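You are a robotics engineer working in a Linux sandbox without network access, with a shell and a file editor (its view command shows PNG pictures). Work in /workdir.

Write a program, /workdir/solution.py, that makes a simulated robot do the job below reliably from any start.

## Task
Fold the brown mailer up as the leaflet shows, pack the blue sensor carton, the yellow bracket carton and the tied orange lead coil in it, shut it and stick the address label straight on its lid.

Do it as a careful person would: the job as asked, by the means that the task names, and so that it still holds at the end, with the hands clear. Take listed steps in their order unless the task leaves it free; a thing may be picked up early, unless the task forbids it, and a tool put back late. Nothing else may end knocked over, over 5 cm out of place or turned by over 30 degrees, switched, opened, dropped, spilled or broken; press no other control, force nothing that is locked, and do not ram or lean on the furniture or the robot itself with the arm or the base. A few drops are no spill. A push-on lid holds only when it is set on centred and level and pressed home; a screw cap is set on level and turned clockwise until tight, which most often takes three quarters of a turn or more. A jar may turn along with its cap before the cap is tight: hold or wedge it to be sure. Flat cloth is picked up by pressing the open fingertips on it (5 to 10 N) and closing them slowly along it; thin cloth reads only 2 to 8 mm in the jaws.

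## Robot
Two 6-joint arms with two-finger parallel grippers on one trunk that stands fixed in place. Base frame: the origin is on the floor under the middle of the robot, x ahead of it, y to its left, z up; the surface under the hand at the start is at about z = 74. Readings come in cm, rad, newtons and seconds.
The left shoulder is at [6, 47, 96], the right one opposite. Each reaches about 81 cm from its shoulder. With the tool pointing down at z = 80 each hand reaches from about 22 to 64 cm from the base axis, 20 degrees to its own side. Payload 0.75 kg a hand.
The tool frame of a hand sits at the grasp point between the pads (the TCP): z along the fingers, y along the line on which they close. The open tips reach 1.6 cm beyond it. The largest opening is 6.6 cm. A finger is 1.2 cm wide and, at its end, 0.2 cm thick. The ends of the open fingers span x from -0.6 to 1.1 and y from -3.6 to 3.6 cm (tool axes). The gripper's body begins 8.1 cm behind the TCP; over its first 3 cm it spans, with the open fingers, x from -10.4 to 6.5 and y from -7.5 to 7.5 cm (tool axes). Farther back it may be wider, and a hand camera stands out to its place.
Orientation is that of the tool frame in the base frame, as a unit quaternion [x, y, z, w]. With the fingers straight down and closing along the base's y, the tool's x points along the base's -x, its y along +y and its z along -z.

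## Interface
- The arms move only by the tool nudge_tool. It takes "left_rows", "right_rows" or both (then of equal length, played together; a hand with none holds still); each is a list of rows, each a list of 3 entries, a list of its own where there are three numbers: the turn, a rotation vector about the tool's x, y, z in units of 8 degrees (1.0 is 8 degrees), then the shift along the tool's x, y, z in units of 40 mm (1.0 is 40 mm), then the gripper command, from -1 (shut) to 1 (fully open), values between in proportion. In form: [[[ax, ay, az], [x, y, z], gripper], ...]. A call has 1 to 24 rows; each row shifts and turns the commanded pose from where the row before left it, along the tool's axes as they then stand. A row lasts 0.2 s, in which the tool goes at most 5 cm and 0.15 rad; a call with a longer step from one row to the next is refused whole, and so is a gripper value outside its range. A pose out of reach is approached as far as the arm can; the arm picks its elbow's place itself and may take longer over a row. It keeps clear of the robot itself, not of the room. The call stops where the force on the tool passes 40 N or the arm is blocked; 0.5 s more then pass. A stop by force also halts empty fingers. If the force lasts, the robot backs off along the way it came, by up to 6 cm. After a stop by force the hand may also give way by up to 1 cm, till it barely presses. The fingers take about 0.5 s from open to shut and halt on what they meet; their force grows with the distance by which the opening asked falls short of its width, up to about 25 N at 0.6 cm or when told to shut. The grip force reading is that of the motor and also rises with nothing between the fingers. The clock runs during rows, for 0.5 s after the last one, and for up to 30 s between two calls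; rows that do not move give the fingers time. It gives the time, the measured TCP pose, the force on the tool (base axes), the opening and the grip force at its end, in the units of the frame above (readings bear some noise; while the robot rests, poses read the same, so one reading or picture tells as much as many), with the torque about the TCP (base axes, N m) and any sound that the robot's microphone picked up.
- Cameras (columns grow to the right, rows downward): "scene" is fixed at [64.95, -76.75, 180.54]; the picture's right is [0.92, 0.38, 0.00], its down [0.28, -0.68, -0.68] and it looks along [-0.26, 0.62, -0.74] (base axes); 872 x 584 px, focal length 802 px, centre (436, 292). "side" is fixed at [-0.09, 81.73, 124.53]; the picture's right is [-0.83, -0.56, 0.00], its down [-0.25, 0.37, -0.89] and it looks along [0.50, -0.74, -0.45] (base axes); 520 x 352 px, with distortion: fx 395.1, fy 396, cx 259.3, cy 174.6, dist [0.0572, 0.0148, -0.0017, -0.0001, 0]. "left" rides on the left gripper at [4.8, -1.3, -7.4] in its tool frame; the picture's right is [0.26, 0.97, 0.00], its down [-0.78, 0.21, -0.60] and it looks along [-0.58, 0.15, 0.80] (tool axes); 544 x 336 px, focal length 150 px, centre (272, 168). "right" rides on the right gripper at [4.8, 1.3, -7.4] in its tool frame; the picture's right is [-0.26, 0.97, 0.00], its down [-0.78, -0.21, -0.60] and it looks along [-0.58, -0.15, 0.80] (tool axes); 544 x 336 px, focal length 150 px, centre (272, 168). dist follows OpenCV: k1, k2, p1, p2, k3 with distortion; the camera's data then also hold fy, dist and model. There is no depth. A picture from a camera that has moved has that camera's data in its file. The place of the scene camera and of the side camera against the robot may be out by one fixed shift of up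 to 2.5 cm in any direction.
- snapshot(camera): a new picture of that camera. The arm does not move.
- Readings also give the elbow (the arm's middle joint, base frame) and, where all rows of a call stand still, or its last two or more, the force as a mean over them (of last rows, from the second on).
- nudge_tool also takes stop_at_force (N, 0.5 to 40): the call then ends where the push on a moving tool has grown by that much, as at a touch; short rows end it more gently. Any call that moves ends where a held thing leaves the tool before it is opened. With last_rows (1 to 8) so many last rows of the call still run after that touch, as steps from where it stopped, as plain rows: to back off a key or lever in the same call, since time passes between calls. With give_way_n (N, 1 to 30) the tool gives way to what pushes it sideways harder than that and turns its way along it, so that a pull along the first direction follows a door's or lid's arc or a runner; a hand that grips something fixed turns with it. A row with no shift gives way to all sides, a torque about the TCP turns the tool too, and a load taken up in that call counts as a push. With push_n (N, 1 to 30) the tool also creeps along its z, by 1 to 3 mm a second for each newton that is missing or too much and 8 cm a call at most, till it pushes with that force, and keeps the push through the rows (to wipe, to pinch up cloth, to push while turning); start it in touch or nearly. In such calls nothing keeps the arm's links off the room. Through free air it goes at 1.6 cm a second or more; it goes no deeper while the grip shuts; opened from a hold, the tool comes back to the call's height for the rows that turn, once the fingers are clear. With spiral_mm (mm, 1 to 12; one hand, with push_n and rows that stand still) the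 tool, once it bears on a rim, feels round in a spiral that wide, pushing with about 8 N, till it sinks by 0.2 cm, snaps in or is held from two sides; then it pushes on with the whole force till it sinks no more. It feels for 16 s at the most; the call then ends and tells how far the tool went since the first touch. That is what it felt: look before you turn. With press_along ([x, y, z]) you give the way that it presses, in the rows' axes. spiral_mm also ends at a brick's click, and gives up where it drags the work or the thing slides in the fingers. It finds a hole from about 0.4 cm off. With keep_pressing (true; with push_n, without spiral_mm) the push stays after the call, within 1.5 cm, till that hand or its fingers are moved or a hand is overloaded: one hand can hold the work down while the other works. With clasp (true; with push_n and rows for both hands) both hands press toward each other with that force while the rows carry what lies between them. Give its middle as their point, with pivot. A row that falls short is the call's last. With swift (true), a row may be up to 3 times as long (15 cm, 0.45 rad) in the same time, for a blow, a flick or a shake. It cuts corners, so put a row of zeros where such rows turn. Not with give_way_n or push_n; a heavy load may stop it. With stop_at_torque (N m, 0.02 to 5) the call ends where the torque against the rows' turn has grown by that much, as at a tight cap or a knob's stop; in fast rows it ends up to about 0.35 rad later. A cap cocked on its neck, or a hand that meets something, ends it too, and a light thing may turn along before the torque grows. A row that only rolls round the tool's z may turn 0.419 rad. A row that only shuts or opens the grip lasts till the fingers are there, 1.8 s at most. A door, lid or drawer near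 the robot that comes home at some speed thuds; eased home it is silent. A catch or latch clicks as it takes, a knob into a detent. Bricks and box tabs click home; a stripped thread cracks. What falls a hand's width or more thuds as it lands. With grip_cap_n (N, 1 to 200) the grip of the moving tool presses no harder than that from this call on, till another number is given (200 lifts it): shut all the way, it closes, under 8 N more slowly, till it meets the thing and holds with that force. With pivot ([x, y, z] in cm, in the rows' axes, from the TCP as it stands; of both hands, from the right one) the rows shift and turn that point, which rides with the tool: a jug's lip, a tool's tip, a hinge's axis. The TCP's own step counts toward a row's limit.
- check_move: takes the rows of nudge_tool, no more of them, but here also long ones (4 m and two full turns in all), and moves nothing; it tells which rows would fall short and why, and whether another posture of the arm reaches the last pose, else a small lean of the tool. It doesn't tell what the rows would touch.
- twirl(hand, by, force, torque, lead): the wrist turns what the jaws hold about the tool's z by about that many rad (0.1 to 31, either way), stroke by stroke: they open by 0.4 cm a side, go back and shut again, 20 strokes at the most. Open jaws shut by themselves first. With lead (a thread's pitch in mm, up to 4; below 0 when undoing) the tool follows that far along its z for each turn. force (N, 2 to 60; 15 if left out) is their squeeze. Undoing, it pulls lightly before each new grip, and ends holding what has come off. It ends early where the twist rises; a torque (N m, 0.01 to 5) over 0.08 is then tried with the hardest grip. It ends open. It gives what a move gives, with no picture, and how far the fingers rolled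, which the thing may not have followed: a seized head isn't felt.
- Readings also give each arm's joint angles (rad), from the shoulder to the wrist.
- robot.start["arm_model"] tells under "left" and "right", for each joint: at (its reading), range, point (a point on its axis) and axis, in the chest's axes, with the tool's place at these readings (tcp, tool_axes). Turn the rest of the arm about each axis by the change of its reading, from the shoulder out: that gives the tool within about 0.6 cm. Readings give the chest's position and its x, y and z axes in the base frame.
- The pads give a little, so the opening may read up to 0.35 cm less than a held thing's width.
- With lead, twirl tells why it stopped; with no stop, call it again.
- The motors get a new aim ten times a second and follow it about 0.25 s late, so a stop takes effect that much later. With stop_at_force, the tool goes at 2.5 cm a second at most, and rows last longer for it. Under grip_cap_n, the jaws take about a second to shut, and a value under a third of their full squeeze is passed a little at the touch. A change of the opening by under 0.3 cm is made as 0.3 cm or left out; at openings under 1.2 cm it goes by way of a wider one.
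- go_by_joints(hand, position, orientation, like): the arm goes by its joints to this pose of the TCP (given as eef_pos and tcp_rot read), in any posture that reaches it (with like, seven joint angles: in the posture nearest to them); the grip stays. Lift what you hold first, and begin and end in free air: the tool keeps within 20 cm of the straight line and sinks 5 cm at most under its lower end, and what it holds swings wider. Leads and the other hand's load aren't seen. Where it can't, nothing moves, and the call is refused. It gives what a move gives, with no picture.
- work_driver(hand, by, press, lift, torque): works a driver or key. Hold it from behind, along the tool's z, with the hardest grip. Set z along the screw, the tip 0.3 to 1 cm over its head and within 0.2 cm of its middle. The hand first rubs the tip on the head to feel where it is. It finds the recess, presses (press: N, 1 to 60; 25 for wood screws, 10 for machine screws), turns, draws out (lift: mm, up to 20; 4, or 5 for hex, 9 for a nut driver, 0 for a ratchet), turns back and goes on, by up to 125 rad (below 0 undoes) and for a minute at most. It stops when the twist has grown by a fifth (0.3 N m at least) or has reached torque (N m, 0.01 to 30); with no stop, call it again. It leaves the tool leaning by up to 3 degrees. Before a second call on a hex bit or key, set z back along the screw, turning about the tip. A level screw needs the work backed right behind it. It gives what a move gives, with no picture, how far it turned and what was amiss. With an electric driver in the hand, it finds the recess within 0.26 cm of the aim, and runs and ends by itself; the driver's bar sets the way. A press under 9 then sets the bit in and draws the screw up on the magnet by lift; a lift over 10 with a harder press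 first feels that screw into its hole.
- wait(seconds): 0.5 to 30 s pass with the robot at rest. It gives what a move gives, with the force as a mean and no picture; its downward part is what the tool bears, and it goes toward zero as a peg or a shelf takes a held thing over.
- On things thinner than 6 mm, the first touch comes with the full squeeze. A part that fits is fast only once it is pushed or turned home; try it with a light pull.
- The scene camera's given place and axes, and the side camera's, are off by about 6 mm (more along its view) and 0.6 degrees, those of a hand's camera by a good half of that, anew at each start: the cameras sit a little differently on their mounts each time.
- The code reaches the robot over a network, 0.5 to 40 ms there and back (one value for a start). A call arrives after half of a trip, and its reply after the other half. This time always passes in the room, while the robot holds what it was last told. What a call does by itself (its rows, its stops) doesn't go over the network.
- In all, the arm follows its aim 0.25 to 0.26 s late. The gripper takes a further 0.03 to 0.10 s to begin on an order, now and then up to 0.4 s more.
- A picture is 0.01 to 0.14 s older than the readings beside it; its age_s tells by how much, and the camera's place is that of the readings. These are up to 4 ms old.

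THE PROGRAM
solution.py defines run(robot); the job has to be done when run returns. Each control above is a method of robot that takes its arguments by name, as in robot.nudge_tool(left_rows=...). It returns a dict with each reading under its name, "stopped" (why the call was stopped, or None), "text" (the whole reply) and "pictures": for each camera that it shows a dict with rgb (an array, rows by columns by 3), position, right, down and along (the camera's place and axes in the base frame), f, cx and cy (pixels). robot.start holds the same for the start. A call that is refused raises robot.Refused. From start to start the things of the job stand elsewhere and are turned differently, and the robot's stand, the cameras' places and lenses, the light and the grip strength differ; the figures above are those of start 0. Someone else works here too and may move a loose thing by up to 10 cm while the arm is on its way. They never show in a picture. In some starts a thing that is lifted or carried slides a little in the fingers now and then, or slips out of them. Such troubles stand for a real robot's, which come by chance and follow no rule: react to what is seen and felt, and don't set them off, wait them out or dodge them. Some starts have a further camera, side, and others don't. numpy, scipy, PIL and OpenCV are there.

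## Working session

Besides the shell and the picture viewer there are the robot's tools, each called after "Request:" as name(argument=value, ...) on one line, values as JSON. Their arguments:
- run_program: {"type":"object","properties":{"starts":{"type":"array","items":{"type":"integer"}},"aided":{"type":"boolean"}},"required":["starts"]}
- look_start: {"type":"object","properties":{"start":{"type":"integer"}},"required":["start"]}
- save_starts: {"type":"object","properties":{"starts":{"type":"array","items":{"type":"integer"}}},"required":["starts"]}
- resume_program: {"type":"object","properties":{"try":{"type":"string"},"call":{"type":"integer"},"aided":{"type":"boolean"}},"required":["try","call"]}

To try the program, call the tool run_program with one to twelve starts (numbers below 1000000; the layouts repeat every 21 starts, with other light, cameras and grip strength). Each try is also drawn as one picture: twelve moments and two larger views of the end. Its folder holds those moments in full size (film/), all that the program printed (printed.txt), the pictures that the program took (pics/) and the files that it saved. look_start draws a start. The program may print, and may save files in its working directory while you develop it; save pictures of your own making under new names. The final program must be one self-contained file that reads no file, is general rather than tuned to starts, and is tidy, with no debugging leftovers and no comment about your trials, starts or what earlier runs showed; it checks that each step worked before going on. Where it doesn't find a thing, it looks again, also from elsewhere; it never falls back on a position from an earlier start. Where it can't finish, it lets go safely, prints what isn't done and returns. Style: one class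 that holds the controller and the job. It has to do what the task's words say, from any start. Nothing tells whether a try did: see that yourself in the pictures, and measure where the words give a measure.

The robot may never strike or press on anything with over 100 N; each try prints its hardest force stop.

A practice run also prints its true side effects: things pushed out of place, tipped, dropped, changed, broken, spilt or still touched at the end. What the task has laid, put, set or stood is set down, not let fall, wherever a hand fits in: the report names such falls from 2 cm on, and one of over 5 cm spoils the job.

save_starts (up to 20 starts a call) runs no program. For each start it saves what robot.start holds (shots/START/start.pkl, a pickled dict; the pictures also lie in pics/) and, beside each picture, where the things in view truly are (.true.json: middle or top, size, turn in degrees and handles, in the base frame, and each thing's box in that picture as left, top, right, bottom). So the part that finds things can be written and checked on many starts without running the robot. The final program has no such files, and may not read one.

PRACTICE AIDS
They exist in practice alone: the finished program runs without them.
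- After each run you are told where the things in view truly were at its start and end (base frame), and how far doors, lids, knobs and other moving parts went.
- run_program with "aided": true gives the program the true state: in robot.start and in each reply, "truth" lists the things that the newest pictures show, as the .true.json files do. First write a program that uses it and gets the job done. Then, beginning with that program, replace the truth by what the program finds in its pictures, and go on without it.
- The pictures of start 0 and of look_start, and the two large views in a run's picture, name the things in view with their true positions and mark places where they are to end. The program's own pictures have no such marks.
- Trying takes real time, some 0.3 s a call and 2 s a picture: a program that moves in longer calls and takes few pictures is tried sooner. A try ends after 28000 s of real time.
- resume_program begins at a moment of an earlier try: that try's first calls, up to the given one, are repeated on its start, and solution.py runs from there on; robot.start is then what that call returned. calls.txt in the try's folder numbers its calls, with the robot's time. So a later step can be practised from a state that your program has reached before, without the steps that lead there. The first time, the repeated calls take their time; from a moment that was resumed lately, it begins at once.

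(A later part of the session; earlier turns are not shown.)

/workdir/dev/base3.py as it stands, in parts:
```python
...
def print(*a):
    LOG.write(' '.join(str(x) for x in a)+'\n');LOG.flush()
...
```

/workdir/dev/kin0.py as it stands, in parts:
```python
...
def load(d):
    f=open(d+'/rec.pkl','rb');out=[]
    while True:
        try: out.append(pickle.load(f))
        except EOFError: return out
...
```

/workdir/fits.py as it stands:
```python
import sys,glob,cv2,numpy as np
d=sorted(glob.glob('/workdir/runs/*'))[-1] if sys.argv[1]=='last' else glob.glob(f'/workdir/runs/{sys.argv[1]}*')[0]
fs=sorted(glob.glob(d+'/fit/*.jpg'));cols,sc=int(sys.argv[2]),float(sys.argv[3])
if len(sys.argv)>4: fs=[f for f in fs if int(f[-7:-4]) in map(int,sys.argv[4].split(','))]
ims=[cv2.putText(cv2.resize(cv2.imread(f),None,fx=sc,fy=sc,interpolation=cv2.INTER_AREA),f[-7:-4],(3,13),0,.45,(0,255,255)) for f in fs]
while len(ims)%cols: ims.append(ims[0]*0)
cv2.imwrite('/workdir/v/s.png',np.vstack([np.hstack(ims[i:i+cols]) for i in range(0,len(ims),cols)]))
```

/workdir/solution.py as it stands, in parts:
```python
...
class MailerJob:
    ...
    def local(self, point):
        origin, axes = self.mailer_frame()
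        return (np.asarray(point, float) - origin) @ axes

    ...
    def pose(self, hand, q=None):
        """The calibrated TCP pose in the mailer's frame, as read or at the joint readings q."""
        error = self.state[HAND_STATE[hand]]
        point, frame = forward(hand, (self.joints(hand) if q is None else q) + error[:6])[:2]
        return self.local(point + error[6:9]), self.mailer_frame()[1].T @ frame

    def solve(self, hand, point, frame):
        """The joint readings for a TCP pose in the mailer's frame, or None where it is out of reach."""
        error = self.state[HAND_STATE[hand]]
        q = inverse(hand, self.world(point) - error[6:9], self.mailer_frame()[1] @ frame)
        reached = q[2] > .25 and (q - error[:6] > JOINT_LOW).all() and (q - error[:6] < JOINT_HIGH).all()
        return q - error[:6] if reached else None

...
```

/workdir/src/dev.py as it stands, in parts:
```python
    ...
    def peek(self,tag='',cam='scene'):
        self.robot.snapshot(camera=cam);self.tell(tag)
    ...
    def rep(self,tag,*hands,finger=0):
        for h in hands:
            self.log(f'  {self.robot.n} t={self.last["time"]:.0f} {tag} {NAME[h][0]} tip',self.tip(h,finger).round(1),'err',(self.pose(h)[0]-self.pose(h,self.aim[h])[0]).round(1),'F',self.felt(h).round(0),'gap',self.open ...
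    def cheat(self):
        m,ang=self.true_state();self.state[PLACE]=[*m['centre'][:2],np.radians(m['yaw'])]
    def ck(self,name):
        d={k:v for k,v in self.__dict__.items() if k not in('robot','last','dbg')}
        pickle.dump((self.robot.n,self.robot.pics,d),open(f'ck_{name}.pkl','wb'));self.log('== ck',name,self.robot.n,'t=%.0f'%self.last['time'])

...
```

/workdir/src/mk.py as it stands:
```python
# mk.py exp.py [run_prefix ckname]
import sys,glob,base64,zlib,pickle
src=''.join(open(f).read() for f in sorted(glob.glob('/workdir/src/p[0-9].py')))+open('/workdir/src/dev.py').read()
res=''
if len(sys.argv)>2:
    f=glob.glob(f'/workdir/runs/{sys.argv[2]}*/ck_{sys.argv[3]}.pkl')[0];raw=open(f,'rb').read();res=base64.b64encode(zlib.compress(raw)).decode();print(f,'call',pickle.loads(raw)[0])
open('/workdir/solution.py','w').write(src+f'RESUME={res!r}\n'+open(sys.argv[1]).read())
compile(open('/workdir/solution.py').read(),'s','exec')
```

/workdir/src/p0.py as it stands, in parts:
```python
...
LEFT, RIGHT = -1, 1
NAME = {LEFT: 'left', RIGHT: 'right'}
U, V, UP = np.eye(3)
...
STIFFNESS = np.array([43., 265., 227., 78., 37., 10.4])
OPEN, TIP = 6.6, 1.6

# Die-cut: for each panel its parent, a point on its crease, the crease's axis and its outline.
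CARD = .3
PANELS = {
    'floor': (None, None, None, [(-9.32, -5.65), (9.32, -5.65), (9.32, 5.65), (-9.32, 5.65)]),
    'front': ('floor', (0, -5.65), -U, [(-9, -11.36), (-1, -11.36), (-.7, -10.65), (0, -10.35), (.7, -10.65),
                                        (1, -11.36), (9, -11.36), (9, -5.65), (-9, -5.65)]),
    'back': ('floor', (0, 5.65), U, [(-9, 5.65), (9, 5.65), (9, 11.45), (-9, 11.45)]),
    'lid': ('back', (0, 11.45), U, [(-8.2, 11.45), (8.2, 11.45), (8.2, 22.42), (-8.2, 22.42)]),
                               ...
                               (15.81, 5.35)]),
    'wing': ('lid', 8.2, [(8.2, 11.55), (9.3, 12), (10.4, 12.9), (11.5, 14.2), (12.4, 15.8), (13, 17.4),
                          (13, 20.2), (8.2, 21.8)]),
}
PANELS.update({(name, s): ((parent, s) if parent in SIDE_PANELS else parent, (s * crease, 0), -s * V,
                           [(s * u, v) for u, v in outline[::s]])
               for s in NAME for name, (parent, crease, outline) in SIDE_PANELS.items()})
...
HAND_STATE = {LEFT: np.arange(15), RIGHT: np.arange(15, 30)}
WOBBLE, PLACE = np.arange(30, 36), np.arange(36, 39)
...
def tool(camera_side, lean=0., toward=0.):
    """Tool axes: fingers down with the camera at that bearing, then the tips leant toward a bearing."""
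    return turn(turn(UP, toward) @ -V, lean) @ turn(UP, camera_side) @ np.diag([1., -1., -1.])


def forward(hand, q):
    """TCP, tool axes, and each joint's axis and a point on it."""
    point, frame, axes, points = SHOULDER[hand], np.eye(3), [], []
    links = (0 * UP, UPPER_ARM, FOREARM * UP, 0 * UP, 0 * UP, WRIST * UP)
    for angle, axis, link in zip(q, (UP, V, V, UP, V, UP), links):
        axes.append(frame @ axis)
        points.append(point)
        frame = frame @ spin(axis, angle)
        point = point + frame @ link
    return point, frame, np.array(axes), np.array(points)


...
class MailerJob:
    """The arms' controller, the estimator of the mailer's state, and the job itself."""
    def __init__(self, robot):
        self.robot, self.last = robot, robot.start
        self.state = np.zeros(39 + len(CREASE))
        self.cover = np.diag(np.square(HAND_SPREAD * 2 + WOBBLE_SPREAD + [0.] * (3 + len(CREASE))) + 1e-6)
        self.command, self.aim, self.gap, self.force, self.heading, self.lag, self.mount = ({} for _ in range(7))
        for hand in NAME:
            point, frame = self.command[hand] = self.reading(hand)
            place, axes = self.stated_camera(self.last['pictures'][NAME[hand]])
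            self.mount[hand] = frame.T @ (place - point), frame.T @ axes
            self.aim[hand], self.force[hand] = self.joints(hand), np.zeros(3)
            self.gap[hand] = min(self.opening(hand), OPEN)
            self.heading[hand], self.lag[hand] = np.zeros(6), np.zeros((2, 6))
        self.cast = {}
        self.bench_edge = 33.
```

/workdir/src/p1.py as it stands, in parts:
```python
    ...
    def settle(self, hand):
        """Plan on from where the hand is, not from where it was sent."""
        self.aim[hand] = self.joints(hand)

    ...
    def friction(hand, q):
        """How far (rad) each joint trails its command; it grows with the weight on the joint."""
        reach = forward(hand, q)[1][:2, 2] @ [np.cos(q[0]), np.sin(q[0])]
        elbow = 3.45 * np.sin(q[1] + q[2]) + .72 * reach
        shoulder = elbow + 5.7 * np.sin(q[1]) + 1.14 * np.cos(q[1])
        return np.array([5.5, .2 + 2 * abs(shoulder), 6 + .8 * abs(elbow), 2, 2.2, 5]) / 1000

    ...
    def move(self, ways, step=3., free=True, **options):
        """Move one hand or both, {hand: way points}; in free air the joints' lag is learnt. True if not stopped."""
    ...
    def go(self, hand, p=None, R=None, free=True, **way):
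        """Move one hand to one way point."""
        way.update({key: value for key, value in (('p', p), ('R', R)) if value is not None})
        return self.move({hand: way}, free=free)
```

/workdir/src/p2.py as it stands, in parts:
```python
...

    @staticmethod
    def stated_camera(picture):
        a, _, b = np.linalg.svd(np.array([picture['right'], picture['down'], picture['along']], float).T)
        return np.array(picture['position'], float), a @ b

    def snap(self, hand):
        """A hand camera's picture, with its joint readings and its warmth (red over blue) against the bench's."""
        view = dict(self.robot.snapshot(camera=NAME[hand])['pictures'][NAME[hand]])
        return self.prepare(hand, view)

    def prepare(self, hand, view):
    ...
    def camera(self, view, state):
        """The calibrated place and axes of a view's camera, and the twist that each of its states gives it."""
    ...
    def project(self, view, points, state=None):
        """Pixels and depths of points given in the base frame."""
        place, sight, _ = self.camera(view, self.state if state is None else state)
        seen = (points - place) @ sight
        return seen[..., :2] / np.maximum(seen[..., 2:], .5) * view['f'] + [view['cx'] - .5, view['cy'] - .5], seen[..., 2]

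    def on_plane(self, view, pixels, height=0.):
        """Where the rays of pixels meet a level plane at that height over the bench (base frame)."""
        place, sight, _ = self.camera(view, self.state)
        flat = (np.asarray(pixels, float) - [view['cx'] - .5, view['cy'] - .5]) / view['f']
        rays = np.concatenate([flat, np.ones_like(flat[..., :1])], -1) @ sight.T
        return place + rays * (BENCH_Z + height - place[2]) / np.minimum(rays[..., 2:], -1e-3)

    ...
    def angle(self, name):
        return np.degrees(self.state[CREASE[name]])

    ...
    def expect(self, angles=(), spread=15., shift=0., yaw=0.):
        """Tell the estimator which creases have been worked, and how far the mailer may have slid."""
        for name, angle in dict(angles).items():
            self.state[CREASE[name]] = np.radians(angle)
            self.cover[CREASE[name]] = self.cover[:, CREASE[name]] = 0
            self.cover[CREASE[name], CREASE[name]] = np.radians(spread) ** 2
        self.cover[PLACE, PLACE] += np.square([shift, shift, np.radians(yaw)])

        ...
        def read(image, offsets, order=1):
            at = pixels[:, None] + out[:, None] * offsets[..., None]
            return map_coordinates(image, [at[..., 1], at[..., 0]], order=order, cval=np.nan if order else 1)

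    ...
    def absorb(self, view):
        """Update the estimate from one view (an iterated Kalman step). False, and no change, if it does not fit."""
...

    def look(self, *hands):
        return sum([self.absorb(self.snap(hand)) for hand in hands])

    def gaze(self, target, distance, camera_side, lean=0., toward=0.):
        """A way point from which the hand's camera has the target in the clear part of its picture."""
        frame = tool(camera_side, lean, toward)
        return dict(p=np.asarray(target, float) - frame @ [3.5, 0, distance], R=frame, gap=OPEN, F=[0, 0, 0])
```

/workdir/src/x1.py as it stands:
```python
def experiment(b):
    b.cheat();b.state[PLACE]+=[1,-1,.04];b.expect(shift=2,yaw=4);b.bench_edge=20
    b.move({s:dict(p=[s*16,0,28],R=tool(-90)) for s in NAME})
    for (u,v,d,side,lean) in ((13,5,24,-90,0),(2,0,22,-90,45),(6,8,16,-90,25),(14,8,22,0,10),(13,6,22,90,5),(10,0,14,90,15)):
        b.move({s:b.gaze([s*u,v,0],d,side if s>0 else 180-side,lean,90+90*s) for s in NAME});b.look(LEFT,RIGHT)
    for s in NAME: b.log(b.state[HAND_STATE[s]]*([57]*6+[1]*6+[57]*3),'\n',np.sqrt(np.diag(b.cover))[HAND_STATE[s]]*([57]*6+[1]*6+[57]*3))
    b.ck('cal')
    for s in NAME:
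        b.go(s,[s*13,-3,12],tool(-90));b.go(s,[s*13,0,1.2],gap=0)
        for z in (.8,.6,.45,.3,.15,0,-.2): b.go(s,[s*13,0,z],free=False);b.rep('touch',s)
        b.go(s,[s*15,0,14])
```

```bash
cd /workdir; ./L; ls runs/$(ls runs | tail -1)
```

```text
/workdir/runs/018_start20
 look pic1 l ok 165 0.25 [ 32.4   0.2 -84.7] err [ 1.1 -0.   2.3] 
 look pic2 r ok 154 0.25 [ 31.5  -0.4 -85.9] err [ 0.2 -0.6  1.1] 
 look pic3 l ok 228 0.25 [ 31.9  -0.4 -87. ] err [ 0.6 -0.6  0. ] 
 look pic4 r ok 254 0.25 [ 31.7  -0.2 -87.2] err [ 0.4 -0.4 -0.2] 
 look pic5 l ok 167 0.50 [ 31.6  -0.2 -87.1] err [ 0.3 -0.4 -0.1] 
 look pic6 r ok 168 0.38 [ 31.6  -0.2 -87.1] err [ 0.3 -0.4 -0.1] 
 look pic7 l ok 229 0.25 [ 31.6  -0.  -87.2] err [ 0.3 -0.2 -0.2] 
 look pic8 r ok 245 0.25 [ 31.7  -0.1 -87. ] err [ 0.4 -0.3 -0. ] 
 look pic9 l ok 194 0.25 [ 31.6  -0.  -86.9] err [ 0.3 -0.2  0.1] 
 look pic10 r ok 205 0.25 [ 31.6  -0.1 -87. ] err [ 0.3 -0.3  0. ] 
 look pic11 l ok 160 0.25 [ 31.4   0.  -86.9] err [ 0.1 -0.2  0.1] 
 look pic12 r ok 154 0.25 [ 31.3  -0.1 -87. ] err [ 0.  -0.3  0. ] 
[-0.17  0.32 -0.24 -0.93 -0.52  2.25 -0.   -0.25  0.02  0.23 -0.15 -0.21  0.08 -0.55  0.11] 
 [0.53 0.57 0.62 0.18 0.27 0.57 0.48 0.4  0.28 0.07 0.08 0.2  0.15 0.16 0.39]
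[-0.33  0.61 -0.63 -0.29  1.97  1.07  0.06  0.2  -0.37 -0.17 -0.16 -0.05  0.03 -0.14  0.07] 
 [0.53 0.56 0.62 0.17 0.28 0.56 0.48 0.4  0.29 0.07 0.08 0.19 0.15 0.15 0.39]
== ck cal 19 t=16
  23 t=25 touch l tip [-13.2   0.2   0.7] err [-0.2  0.2 -0.1] F [-1.  1.  1.] gap 0.0
  24 t=25 touch l tip [-12.9   0.1   0.6] err [0.1 0.1 0. ] F [-3. -1.  2.] gap 0.0
  25 t=26 touch l tip [-13.2  -0.1   0.3] err [-0.2 -0.1 -0.1] F [-0.  1.  1.] gap 0.0
  26 t=27 touch l tip [-12.9   0.    0.3] err [0.1 0.  0. ] F [-3. -2.  2.] gap 0.0
  27 t=28 touch l tip [-12.8  -0.    0.2] err [ 0.2 -0.   0. ] F [-2. -2.  1.] gap 0.0
  28 t=28 touch l tip [-12.9  -0.    0.1] err [ 0.1 -0.   0.1] F [3. 0. 6.] gap 0.0
  29 t=29 touch l tip [-12.8   0.    0.1] err [0.2 0.  0.3] F [-4. -3.  7.] gap 0.0
  34 t=39 touch r tip [12.8  0.1  0.7] err [-0.2  0.1 -0.1] F [ 3. -2.  2.] gap 0.0
  35 t=40 touch r tip [12.9 -0.   0.6] err [-0.1 -0.   0. ] F [-0.  1.  1.] gap 0.0
  36 t=40 touch r tip [13.  -0.1  0.3] err [-0.  -0.1 -0.2] F [-0. -0.  1.] gap 0.0
  37 t=41 touch r tip [12.9 -0.   0.3] err [-0.1  0.  -0. ] F [-2.  2. -2.] gap 0.0
  38 t=42 touch r tip [13.   0.   0.1] err [-0.  0. -0.] F [0. 0. 0.] gap 0.0
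  39 t=42 touch r tip [13.  -0.1 -0.1] err [-0.  -0.1 -0.1] F [ 0. -0.  1.] gap 0.0
  40 t=43 touch r tip [12.9  0.1 -0.3] err [-0.1  0.1 -0.1] F [ 2. -3.  3.] gap 0.0
end t=45 calls 41
calls.txt
ck_cal.pkl
film
film.png
fit
log.txt
pics
printed.txt
rec.pkl
solution.py
```

```bash
cd /workdir; python3 fits.py last 3 .5 1,3,5,7,9,12
```

```text
(no output)
```

View /workdir/v/s.png

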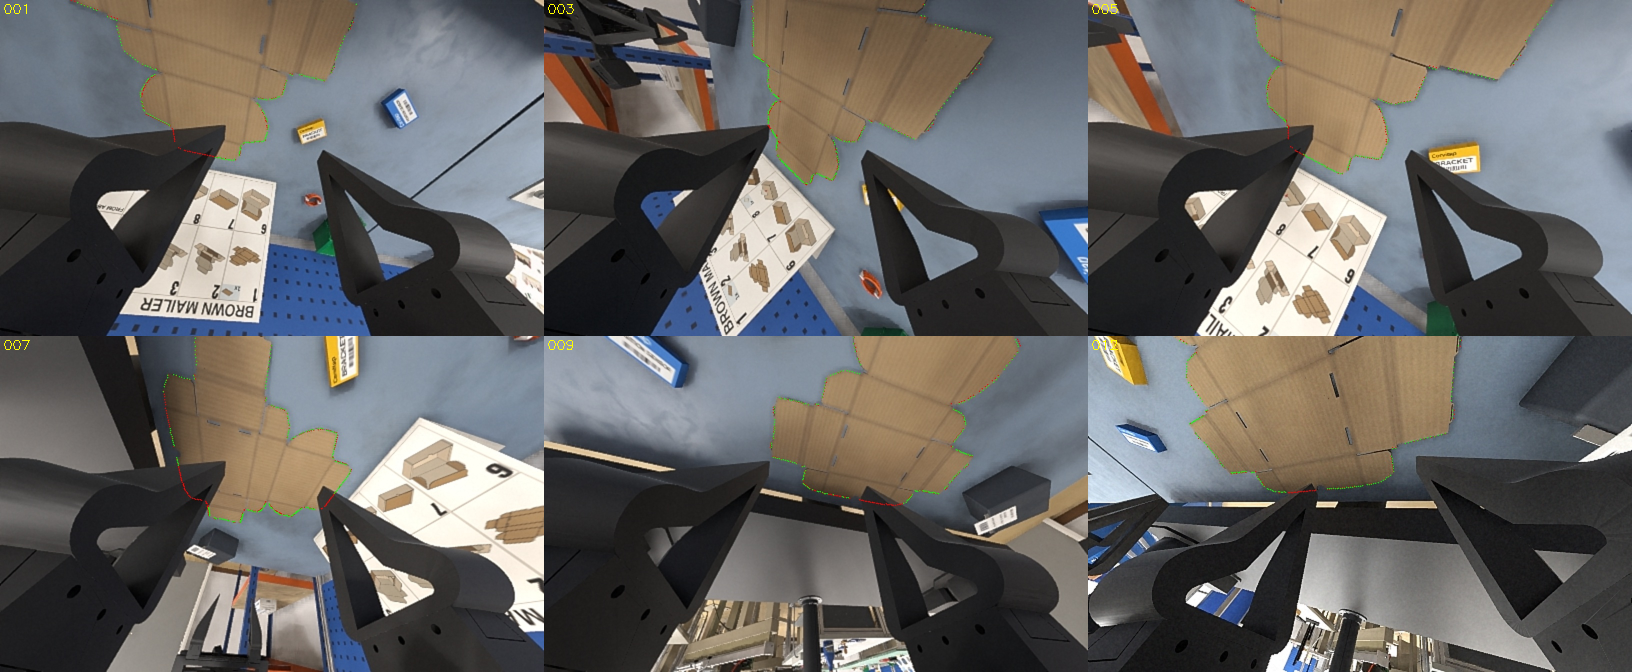

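```bash
cd /workdir/src; cat > tips.py <<'E'
import pickle,cv2,numpy as np
np.set_printoptions(precision=2,suppress=True,linewidth=200)
ims=[]
for s in (0,4,8,13,19,20):
    d=pickle.load(open(f'../shots/{s}/start.pkl','rb'))
    for h in('left','right'):
        im=d['pictures'][h]['rgb'][...,::-1]
        if h=='right': im=im[:,::-1]
        im=(255*(im[110:200,170:370]/255.)**.6).astype('u1');im=cv2.resize(im,None,fx=2.6,fy=2.6,interpolation=cv2.INTER_CUBIC)
        for x in range(180,370,20): cv2.putText(im,str(x),(int((x-170)*2.6)-12,12),0,.35,(0,255,255));cv2.line(im,(int((x-170)*2.6),14),(int((x-170)*2.6),20),(0,255,255))
        sg=1
        for y in(-3.3,3.3):
          for x in(-.575,.575):
            from scipy.spatial.transform import Rotation as Rot
            c=d['pictures'][h];P=np.array(d[h+'_eef_pos'])+Rot.from_quat(d[h+'_tcp_rot']).apply([x,y,1.6]);X=(P-c['position'])@np.array([c['right'],c['down'],c['along']]).T
            u,v=X[:2]/X[2]*c['f']+[c['cx'],c['cy']]
            if h=='right':u=544-u
            cv2.circle(im,(int((u-170)*2.6),int((v-110)*2.6)),2,(0,0,255),-1)
        cv2.putText(im,f'{s}{h[0]} f={c["f"]}',(200,225),0,.5,(0,255,255));ims.append(im)
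cv2.imwrite('../v/s.png',np.vstack([np.hstack(ims[i:i+3]) for i in range(0,12,3)]))
E
python3 tips.py
```

```text
(no output)
```

View /workdir/v/s.png

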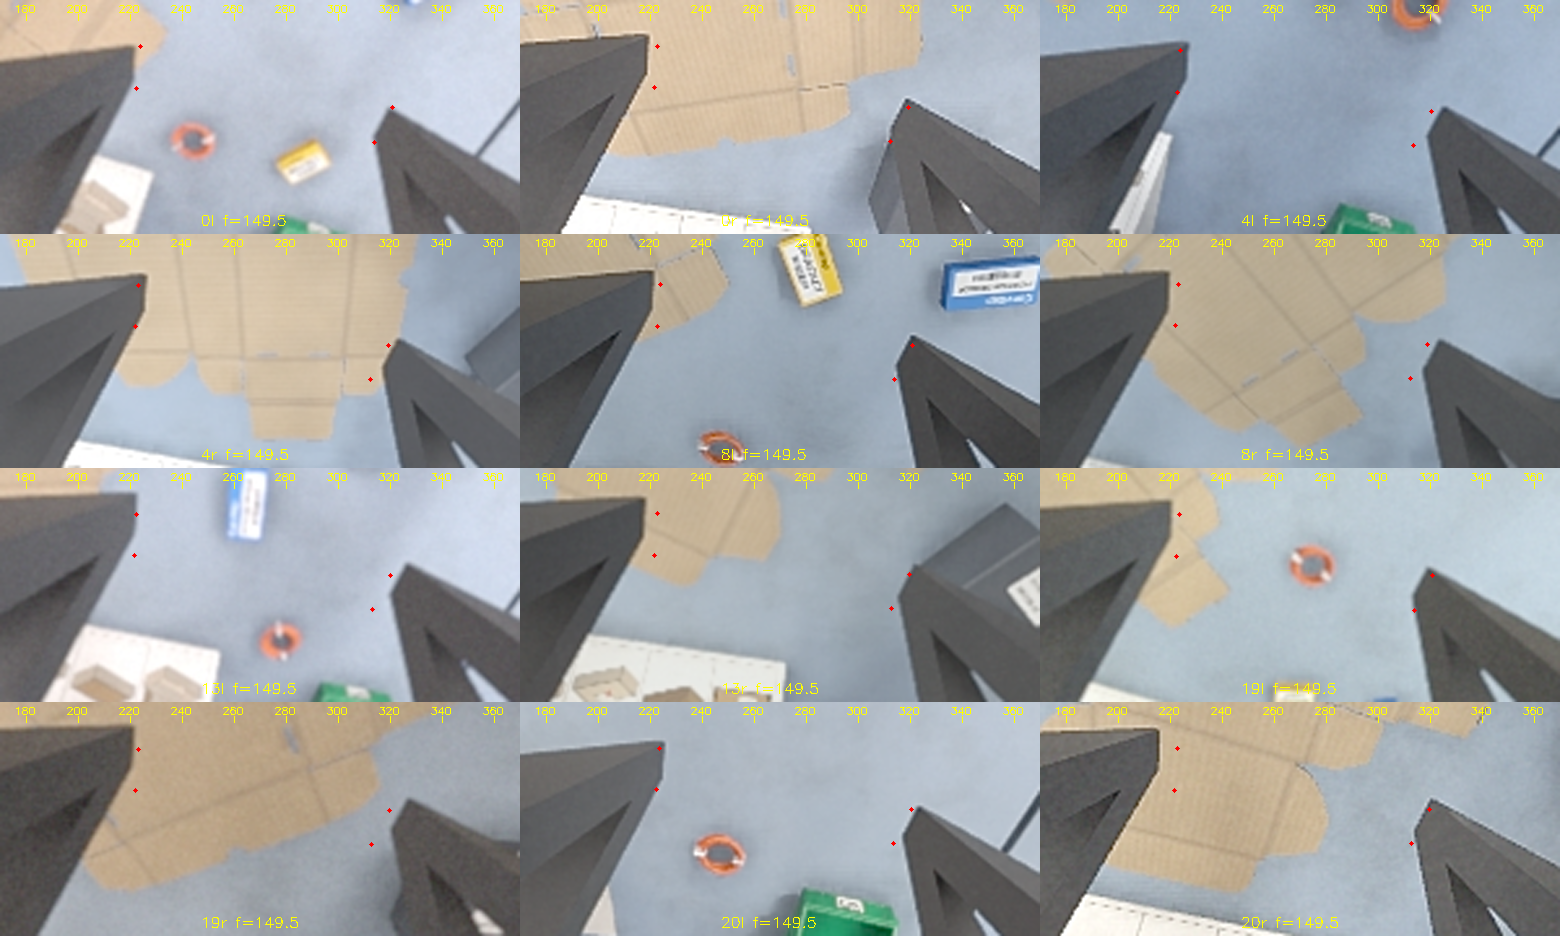

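```bash
cd /workdir/src; python3 - <<'E'
s=open('p2.py').read()
s=s.replace('''    def look(self, *hands):
''','''    def sight_fingertips(self, view):
        """Pin the camera's mount by the corners of the open fingers, where they stand out clearly."""
        hand = view['hand']
        place, sight, twists = self.camera(view, self.state)
        error = self.state[HAND_STATE[hand]]
        point, frame = forward(hand, view['q'] + error[:6])[:2]
        shifts = np.mgrid[-13:13.1:.5, -13:13.1:.5].reshape(2, -1).T
        for side, borders in FINGER_BORDERS.items():
            corner = point + error[6:9] + frame @ (FINGER_CORNER * [1, -hand * side, 1])
            contrast = []
            for along, out in np.array(borders) * [-hand, 1]:
                line = (self.project(view, corner)[0] + shifts)[:, None] + np.linspace(.1, 1, 10)[:, None] * along
                bright, dark = (map_coordinates(view['light'], (line + k * out).T[::-1], order=1) for k in (1, -1))
                contrast.append(np.maximum(bright - dark, 0).mean(0))
            best = np.prod(contrast, 0).argmax()
            if min(c[best] for c in contrast) > .3:
                seen = (corner - place) @ sight
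                pull = np.c_[np.eye(2), -seen[:2] / seen[2]] @ sight.T * view['f'] / seen[2]
                gradient = np.zeros((2, len(self.state)))
                gradient[:, HAND_STATE[hand][9:]] = -np.c_[np.cross(corner, pull), pull] @ twists[9:15].T
                self.tips.append((hand, side, self.project(view, corner)[0] + shifts[best], corner))  #D
                gain = self.cover @ gradient.T @ np.linalg.inv(gradient @ self.cover @ gradient.T + np.eye(2) * .5)
                self.state, self.cover = self.state + gain @ shifts[best], self.cover - gain @ gradient @ self.cover
                place, sight, twists = self.camera(view, self.state)
                error = self.state[HAND_STATE[hand]]
                point, frame = forward(hand, view['q'] + error[:6])[:2]

    def look(self, *hands):
''')
open('p2.py','w').write(s)
s=open('p0.py').read()
s=s.replace('''OPEN, TIP = 6.6, 1.6
''','''OPEN, TIP = 6.6, 1.6

# An open fingertip's corner (tool axes); in the left camera, the two borders that leave it and their normals (px).
FINGER_CORNER = np.array([.85, 3.36, TIP])
FINGER_BORDERS = {-1: [[(-30, 3), (-.1, -1)], [(-.8, 13), (1, .06)]], 1: [[(27, 14), (.46, -.89)], [(-5, 11), (-.91, -.42)]]}
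''').replace("        self.cast = {}\n","        self.cast = {}\n        self.tips = []  #D\n")
open('p0.py','w').write(s)
E
python3 mk.py x1.py; cat > off.py <<'E'
import os,json,glob
os.chdir('/tmp');exec(open('/workdir/solution.py').read())
class Fake:
    def __init__(s,start): s.start=start;s.truth=[];s.n=0;s.pics=0
def job(s): return MailerJob(Fake(pickle.load(open(f'/workdir/shots/{s}/start.pkl','rb'))))
def pic(run,n):
    f=glob.glob(f'/workdir/runs/{run}*/pics/{n:03d}_*.png')[0];j=json.load(open(f[:-4]+'.json'));j['rgb']=cv2.imread(f)[...,::-1];return (-1 if 'left' in f else 1),j
def load(run,name,start):
    b=job(start);b.__dict__.update(pickle.load(open(glob.glob(f'/workdir/runs/{run}*/ck_{name}.pkl')[0],'rb'))[2]);return b
E
cat > t1.py <<'E'
exec(open('/workdir/src/off.py').read())
from scipy.optimize import least_squares
P={-1:[],1:[]};M=[]
for s in range(21):
    b=job(s)
    for h in NAME:
        b.tips=[];v=b.prepare(h,dict(b.last['pictures'][NAME[h]]));b.sight_fingertips(v)
        for _,side,px,c in b.tips: P[side].append([px[0] if h<0 else 543-px[0],px[1]])
        if len(b.tips)==2: M.append(b.state[HAND_STATE[h]][9:12]*[1,-h,1])
for k in P: print(k,len(P[k]),np.mean(P[k],0),np.std(P[k],0))
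print(len(M),np.mean(M,0),np.std(M,0))
b=job(20);b.tips=[];b.state[PLACE]=[32,0,np.radians(-86)];b.expect(shift=2,yaw=4);b.bench_edge=20;b.log=lambda *a:None
R=[]
for n in range(1,13):
    h,j=pic('018',n);v=b.prepare(h,j);b.sight_fingertips(v);ok=b.absorb(v)
    R.append(b.local(b.on_plane(v,b.dbg[1],.25))[:,:2])
for s in NAME: print(b.state[HAND_STATE[s]]*([57]*6+[1]*6+[57]*3))
old=load('018','cal',20)
for s in NAME:
    q=old.solve(s,np.array([s*13,0,1.6]),tool(-90));print(s,b.pose(s,q)[0]-[s*13,0,1.6])
R=np.vstack(R);R[:,0]=np.abs(R[:,0]);im=np.full((900,560,3),255,'u1');f=lambda p:(int(p[0]*22+20),int(630-p[1]*22))
for p in R: cv2.circle(im,f(p),1,(0,0,255),-1)
for n,v in PANELS.items(): cv2.polylines(im,[np.array([f(p) for p in v[3]])],True,(0,0,0),1)
cv2.imwrite('/workdir/v/s.png',im)
W=R[(R[:,1]>11.4)&(R[:,1]<22.3)&(R[:,0]>8)]
for v in np.arange(11.5,22.2,.5): m=np.abs(W[:,1]-v)<.2;print(v,np.median(W[m,0]).round(2) if m.any() else '',end='; ')
E
python3 t1.py
```

```text
-1 41 [221.99 123.21] [3.48 3.85]
1 37 [322.03 148.91] [3.85 3.22]
36 [ 0.04 -0.02 -0.04] [0.27 0.18 0.27]Traceback (most recent call last):
  File "/workdir/src/t1.py", line 15, in <module>
    h,j=pic('018',n);v=b.prepare(h,j);b.sight_fingertips(v);ok=b.absorb(v)
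        ~~~^^^^^^^^^
  File "<string>", line 7, in pic
IndexError: list index out of range
```

View /workdir/v/s.png

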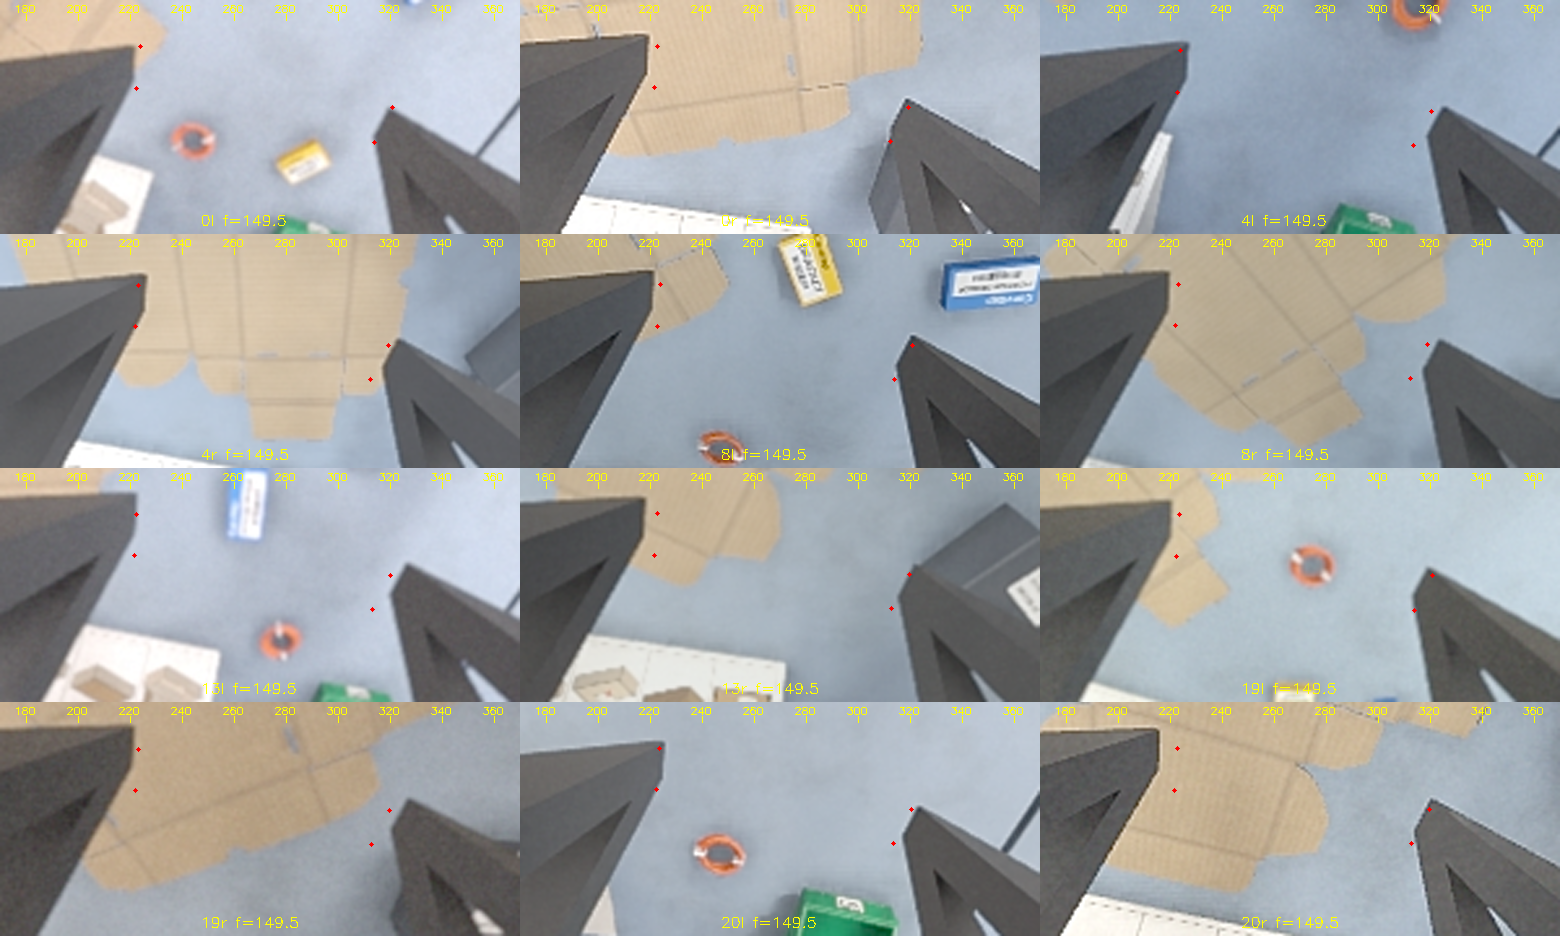

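```bash
cd /workdir/src; ls ../runs/018*/pics | grep png | tr '\n' ' '; head -8 ../runs/018*/calls.txt | cut -c1-150; sed -i "s|f=glob.glob(f'/workdir/runs/{run}\*/pics/{n:03d}_\*.png')\[0\]|f=[x for x in sorted(glob.glob(f'/workdir/runs/{run}*/pics/*.png')) if '/000_' not in x][n-1]|" off.py; python3 t1.py
```

```text
000_left.png 000_right.png 000_scene.png 000_side.png 003_left.png 004_right.png 007_left.png 008_right.png 010_left.png 011_right.png 014_left.png 015_right.png 017_left.png 018_right.png 021_left.png 022_right.png 1 2.4 s nudge_tool
2 3.7 s nudge_tool
3 3.7 s snapshot
4 3.9 s snapshot
5 6.0 s nudge_tool
6 6.0 s snapshot
7 6.2 s snapshot
8 7.7 s nudge_tool
-1 41 [221.99 123.21] [3.48 3.85]
1 37 [322.03 148.91] [3.85 3.22]
36 [ 0.04 -0.02 -0.04] [0.27 0.18 0.27]
[-0.39  0.42 -0.28 -0.94 -0.59  2.83 -0.   -0.07  0.17  0.29 -0.14 -0.12  0.16 -0.58 -0.58]
[-0.07  0.41 -0.38 -0.34  1.8   0.42  0.05  0.07 -0.13 -0.2  -0.26  0.22 -0.11 -0.16  1.06]
-1 [-0.03 -0.    0.09]
1 [ 0.09 -0.03  0.29]
11.5 ; 12.0 9.6; 12.5 10.18; 13.0 10.75; 13.5 11.19; 14.0 11.45; 14.5 11.86; 15.0 12.28; 15.5 12.55; 16.0 12.88; 16.5 13.01; 17.0 13.05; 17.5 12.94; 18.0 13.03; 18.5 13.02; 19.0 13.03; 19.5 12.99; 20.0 12.8; 20.5 11.88; 21.0 10.47; 21.5 9.02; 22.0 8.37; 
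```

```bash
cd /workdir/src; python3 - <<'E'
s=open('p0.py').read()
a=s.index("    'wing': (");b=s.index("}\nPANELS.update")
s=s[:a]+"    'wing': ('lid', 8.2, [(8.2, 11.5), (9.6, 12), (10.75, 13), (11.9, 14.5), (13, 16.3), (13, 19.9), (8.2, 21.8)]),\n"+s[b:]
s=s.replace('''def forward(hand, q):''','''def inward(hand, lean, camera_side=-90.):
    """Tool axes for a hand that leans in from its own side; the camera's bearing is that for the right hand."""
    return tool(90 + hand * (camera_side - 90), lean, 90 + 90 * hand)


def forward(hand, q):''')
open('p0.py','w').write(s)
s=open('p2.py').read()
s=s.replace('''        return sum([self.absorb(self.snap(hand)) for hand in hands])
''','''        return sum([self.absorb(self.snap(hand)) for hand in hands])
''').replace('''    def gaze(self, target, distance, camera_side, lean=0., toward=0.):
        """A way point from which the hand's camera has the target in the clear part of its picture."""
        frame = tool(camera_side, lean, toward)
''','''    @staticmethod
    def gaze(target, distance, frame):
        """A way point from which the hand's camera has the target in the clear part of its picture."""
''')
open('p2.py','w').write(s)
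E
cat > p3.py <<'E'

    # ------------------------------------------------------------------ basic skills

    def calibrate(self):
        """Look at the flat blank from several postures, to learn where the hands truly are."""
        for u, v, distance, side, lean in ((13, 6, 20, 90, 5), (14, 8, 20, 0, 10), (6, 8, 16, -90, 25), (2, 0, 20, -90, 45)):
            self.move({hand: self.gaze([hand * u, v, 0], distance, inward(hand, lean, side)) for hand in NAME})
            for hand in NAME:
                view = self.snap(hand)
                self.sight_fingertips(view)
                self.absorb(view)

    def land(self, hand, p, finger=0):
        """Lower a fingertip from just above p until something bears it."""
        for depth in (.6, 1.1, 1.6):
            self.go(hand, np.subtract(p, depth * UP), finger=finger, step=.4, free=False)
            if self.tip(hand, finger)[2] > p[2] - depth + .22:
                break
        self.rep('land', hand, finger=finger)  #D
        self.settle(hand)

    def hold(self, hand, u, v, frame, gap, force=24.):
        """Pin the card to the bench with the fingertips."""
        self.move({hand: [dict(p=[u, v, max(self.tip(hand)[2], 7)], R=frame, gap=gap), dict(p=[u, v, 2.5]),
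                          dict(p=[u, v, 1], step=.8)]})
        self.land(hand, [u, v, CARD])
        self.go(hand, F=-force * UP, rows=2)

    def rise(self, hand, height=9.):
        """Ease off, and draw the tool back along itself to that height."""
        self.settle(hand)
        tip, along = self.tip(hand), self.pose(hand)[1][:, 2]
        self.move({hand: [dict(F=[0, 0, 0], rows=2), dict(p=tip + along * min((height - tip[2]) / min(along[2], -.5), 0))]})

    def bear_on(self, hand, spot, lean, force):
        """Slide the outer fingertip inward over the bench until the card at that spot stops it."""
        out, spot = hand * U, np.array([*spot, 0.])
        way = dict(finger=-hand, gap=OPEN, R=inward(hand, lean))
        self.move({hand: [dict(way, p=spot + 1.2 * out + 4 * UP), dict(way, p=spot + 1.2 * out + .7 * UP, step=1.2)]})
        self.land(hand, spot + 1.2 * out, -hand)
        self.move({hand: [dict(way, F=-2 * UP), dict(way, p=self.tip(hand, -hand) - 1.2 * out, F=-2 * UP - force * out, rows=4)],
                   -hand: dict(F=self.force[-hand] + .6 * force * out, rows=5)})
        self.rep('bear', hand, finger=-hand)  #D
        self.settle(hand)
        return self.tip(hand, -hand)

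    def ease(self, hand, back):
        """Take the push off a finger and off the hand that holds against it, then draw it back."""
        self.settle(hand)
        self.move({hand: [dict(F=[0, 0, 0], rows=2), dict(p=self.tip(hand) + back, step=1.5)],
                   -hand: [dict(F=self.force[-hand] * UP, rows=2), dict(rows=3)]}, free=False)

    def poke(self, hand, spot, length, angle=75., force=9.):
        """Raise a flap that lies flat: push on its free edge, and carry the edge up by friction."""
        out = hand * U
        hinge = self.bear_on(hand, spot, 20, force) - length * out
        rays = [np.cos(a) * out + np.sin(a) * UP for a in np.radians(np.linspace(6, angle, 12))]
        self.move({hand: [dict(p=hinge + length * ray, finger=-hand, F=-force * ray) for ray in rays],
                   -hand: [dict(F=self.force[-hand] * UP + .6 * force * ray * U) for ray in rays]}, free=False)
        self.rep('poked', hand, finger=-hand)  #D
        self.ease(hand, 3.5 * out + .3 * UP)

    def hook(self, hand, end, angle):
        """Raise the front (-1) or back (+1) wall by the root of its bent ear."""
        self.go(hand, [hand * 14, end * 10, 1.2], inward(hand, 48), finger=-hand, step=2)
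        root = self.bear_on(hand, (hand * 9.4, end * 10), 48, 5)
        radius = abs(root[1]) - 5.65
        arc = [[root[0], end * (5.65 + radius * np.cos(a)), root[2] + radius * np.sin(a)] for a in np.radians(np.linspace(0, angle, 9))]
        self.move({hand: [dict(p=p, finger=-hand, F=-5 * hand * U + 3 * UP) for p in arc[1:]]}, free=False)
        self.rep('hooked', hand, finger=-hand)  #D
        self.peek('hooked')  #D
        self.move({hand: [dict(p=p, finger=-hand, F=[0, 0, 0]) for p in arc[:2:-1]]}, free=False)
        self.ease(hand, 7 * hand * U + .5 * UP)

    def inspect(self, hand, target, lean=40., distance=13.):
        self.move({hand: self.gaze(target, distance, inward(hand, lean))})
        return self.look(hand)
E
cat > x2.py <<'E'
def experiment(b):
    b.cheat();b.state[PLACE]+=[1,-1,.04];b.expect(shift=2,yaw=4);b.bench_edge=20
    b.move({s:dict(p=[s*16,0,28],R=tool(-90)) for s in NAME})
    b.calibrate();b.ck('cal')
    b.hold(RIGHT,2.5,-1.5,inward(RIGHT,30,0),5)
    b.expect(shift=.3,yaw=1);b.inspect(LEFT,[-10,6,0]);b.ck('held')
    b.poke(LEFT,(-14,7.9),5)
    b.expect({('back ear',LEFT):25},shift=.5,yaw=2);b.inspect(LEFT,[-10,6,0]);b.ck('ear')
    if b.angle(('back ear',LEFT))<15: return
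    b.hook(LEFT,1,55)
    b.expect({('back ear',LEFT):30,'back':20},shift=.5,yaw=2);b.inspect(LEFT,[-10,8,2]);b.ck('hook');b.peek()
E
python3 mk.py x2.py
```

```text
(no output)
```

Request:
run_program(starts=[20], aided=true)

```text
start 20: the program ran to its end; ended at 50 s after 37 calls; force stops 0; side effects: pk box is still touched; picture: runs/019_start20/film.png
truly, at the start (base frame, cm): brown mailer middle [31.3, 0.2, 74.1], turned -87.0 degrees; blue sensor carton middle [35.0, 38.4, 74.9], turned -115.0 degrees; brown mailer inside top [31.7, 0.3, 74.3], turned -87.0 degrees; yellow bracket carton middle [44.7, 23.5, 74.9], turned 130.0 degrees; tied orange lead coil middle [64.7, 34.0, 74.8], turned -112.0 degrees; address label middle [27.2, -33.1, 81.5], turned -118.0 degrees; brown mailer back wall middle [39.8, 0.7, 74.1], turned to -0.0 degrees (shut 90.0, open 0.0); brown mailer right back ear middle [40.3, -10.8, 74.1], turned to 0.0 degrees (shut 90.0, open 0.0); brown mailer right outer wall middle [32.0, -12.0, 74.1], turned to -0.0 degrees (shut 90.0, open 0.0); brown mailer right wall top middle [32.2, -15.2, 74.1], turned to 0.0 degrees (shut 90.0, open 0.0); brown mailer front wall middle [22.8, -0.2, 74.1], turned to 0.0 degrees (shut 90.0, open 0.0); brown mailer right front ear middle [23.5, -11.7, 74.1], turned to -0.0 degrees (shut 90.0, open 0.0); brown mailer lid middle [48.2, 1.2, 74.1], turned to -0.0 degrees (shut 90.0, open 0.0); brown mailer right inner wall middle [32.3, -18.4, 74.1], turned to 0.0 degrees (shut 90.0, open 0.0); brown mailer right lid wing middle [48.9, -9.1, 74.1], turned to 0.0 degrees (shut 90.0, open 0.0); brown mailer left back ear middle [39.0, 12.2, 74.1], turned to 0.0 degrees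 (shut 90.0, open 0.0)
truly, at the end (base frame, cm): brown mailer middle [31.3, 0.2, 74.1], turned -88.0 degrees; blue sensor carton middle [35.0, 38.4, 74.9], turned -115.0 degrees; brown mailer inside top [31.7, 0.2, 74.3], turned -88.0 degrees; yellow bracket carton middle [44.7, 23.5, 74.9], turned 130.0 degrees; tied orange lead coil middle [64.7, 34.0, 74.8], turned -112.0 degrees; address label middle [27.2, -33.1, 81.5], turned -118.0 degrees; brown mailer front wall middle [22.8, 0.0, 74.2], turned to 0.8 degrees (shut 90.0, open 0.0); brown mailer right outer wall middle [31.6, -12.0, 74.2], turned to 0.7 degrees (shut 90.0, open 0.0); brown mailer back wall middle [39.8, 0.4, 74.6], turned to 7.9 degrees (shut 90.0, open 0.0); brown mailer right front ear middle [23.2, -11.5, 74.2], turned to 1.4 degrees (shut 90.0, open 0.0); brown mailer right wall top middle [31.7, -15.3, 74.2], turned to -0.0 degrees (shut 90.0, open 0.0); brown mailer right back ear middle [40.0, -11.1, 74.5], turned to 0.0 degrees (shut 90.0, open 0.0); brown mailer left back ear middle [39.2, 11.6, 75.6], turned to 26.4 degrees (shut 90.0, open 0.0); brown mailer right inner wall middle [31.8, -18.5, 74.3], turned to -0.0 degrees (shut 90.0, open 0.0); brown mailer left lid wing middle [47.9, 11.0, 75.7], turned to 0.1 degrees (shut 90.0, open 0.0); brown mailer left outer wall middle [30.9, 12.4, 74.2], turned to 0.1 degrees (shut 90.0, open 0.0)
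truly, parts that move: brown mailer back wall turns from 90 (shut) to 0 (open) degrees: -0 at the start, -0 to 25.9 on the way, 7.9 at the end; brown mailer right back ear turns from 90 (shut) to 0 (open) degrees: 0 at the start, 0 to 0 on the way, 0 at the end; brown mailer right outer wall turns from 90 (shut) to 0 (open) degrees: -0 at the start, -0 to 3.9 on the way, 0.7 at the end; brown mailer right wall top turns from 90 (shut) to 0 (open) degrees: 0 at the start, 0 to 0 on the way, -0 at the end; brown mailer front wall turns from 90 (shut) to 0 (open) degrees: 0 at the start, 0 to 0.8 on the way, 0.8 at the end; brown mailer right front ear turns from 90 (shut) to 0 (open) degrees: -0 at the start, -0 to 3.7 on the way, 1.4 at the end; brown mailer lid turns from 90 (shut) to 0 (open) degrees: -0 at the start, -0.2 to -0 on the way, -0.2 at the end; brown mailer right inner wall turns from 90 (shut) to 0 (open) degrees: 0 at the start, 0 to 0 on the way, -0 at the end
```

```bash
cd /workdir; ./L
```

```text
/workdir/runs/019_start20
 look pic1 l ok 201 0.25 [ 32.1  -0.2 -84.2] err [ 0.8 -0.4  2.8] 
 look pic2 r ok 206 0.25 [ 31.1  -0.4 -85.8] err [-0.2 -0.6  1.2] 
 look pic3 l ok 204 0.25 [ 31.2  -0.3 -86.1] err [-0.1 -0.5  0.9] 
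 look pic4 r ok 241 0.25 [ 31.1  -0.4 -86.3] err [-0.2 -0.6  0.7] 
 look pic5 l ok 172 0.25 [ 31.3  -0.1 -87. ] err [ 0.  -0.3  0. ] 
 look pic6 r ok 176 0.25 [ 31.3  -0.3 -86.9] err [-0.  -0.5  0.1] 
 look pic7 l ok 239 0.25 [ 31.4  -0.4 -87.1] err [ 0.1 -0.6 -0.1] 
 look pic8 r ok 249 0.25 [ 31.5  -0.  -87.1] err [ 0.2 -0.2 -0.1] 
== ck cal 14 t=17
  16 t=23 land r tip [ 2.2 -1.   0.4] err [-0.2  0.5  0.7] F [ 4. -2.  7.] gap 5.12
 look pic9 l ok 177 0.25 [ 31.6   0.3 -87.4] err [ 0.2 -0.1 -0.4] 
== ck held 19 t=25
  21 t=28 land l tip [-15.1   8.1  -0.1] err [0.1 0.2 0.5] F [-10.  -9.  16.] gap 6.6
  22 t=30 bear l tip [-13.6   8.1  -0.1] err [ 0.3 -0.1 -0. ] F [-15.  -3.   9.] gap 6.6
  23 t=33 poked l tip [-11.8   8.5   3.6] err [-1.8  0.4 -1.2] F [-18.  -6.  13.] gap 6.6
 look pic10 l ok 174 0.25 [ 31.6   0.  -89.4] err [ 0.1 -0.1 -0.4] bearL=17(19)
== ck ear 26 t=36
  29 t=41 land l tip [-10.6  10.1  -0. ] err [-0.   0.1  0.5] F [-12. -11.  17.] gap 6.55
  30 t=42 bear l tip [-9.2 10.   0. ] err [ 0.3 -0.2  0.1] F [-9. -2.  7.] gap 6.6
  31 t=44 hooked l tip [-9.4  8.2  2.8] err [-0.2  0.1 -0.8] F [ -2.   9. -12.] gap 6.6
 #32 pic11 hooked TRUE [31.0, 0.4] -86.0 tilt 4 back=26 bearL=44 fearR=4 outerR=4
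 look pic12 l ok 161 0.25 [ 31.4   0.2 -88.8] err [ 0.1  0.  -0.8] back=8(8) bearL=26(26)
== ck hook 36 t=49
 #37 pic13  TRUE [31.3, 0.2] -88.0  back=8 bearL=26
end t=49 calls 37
```

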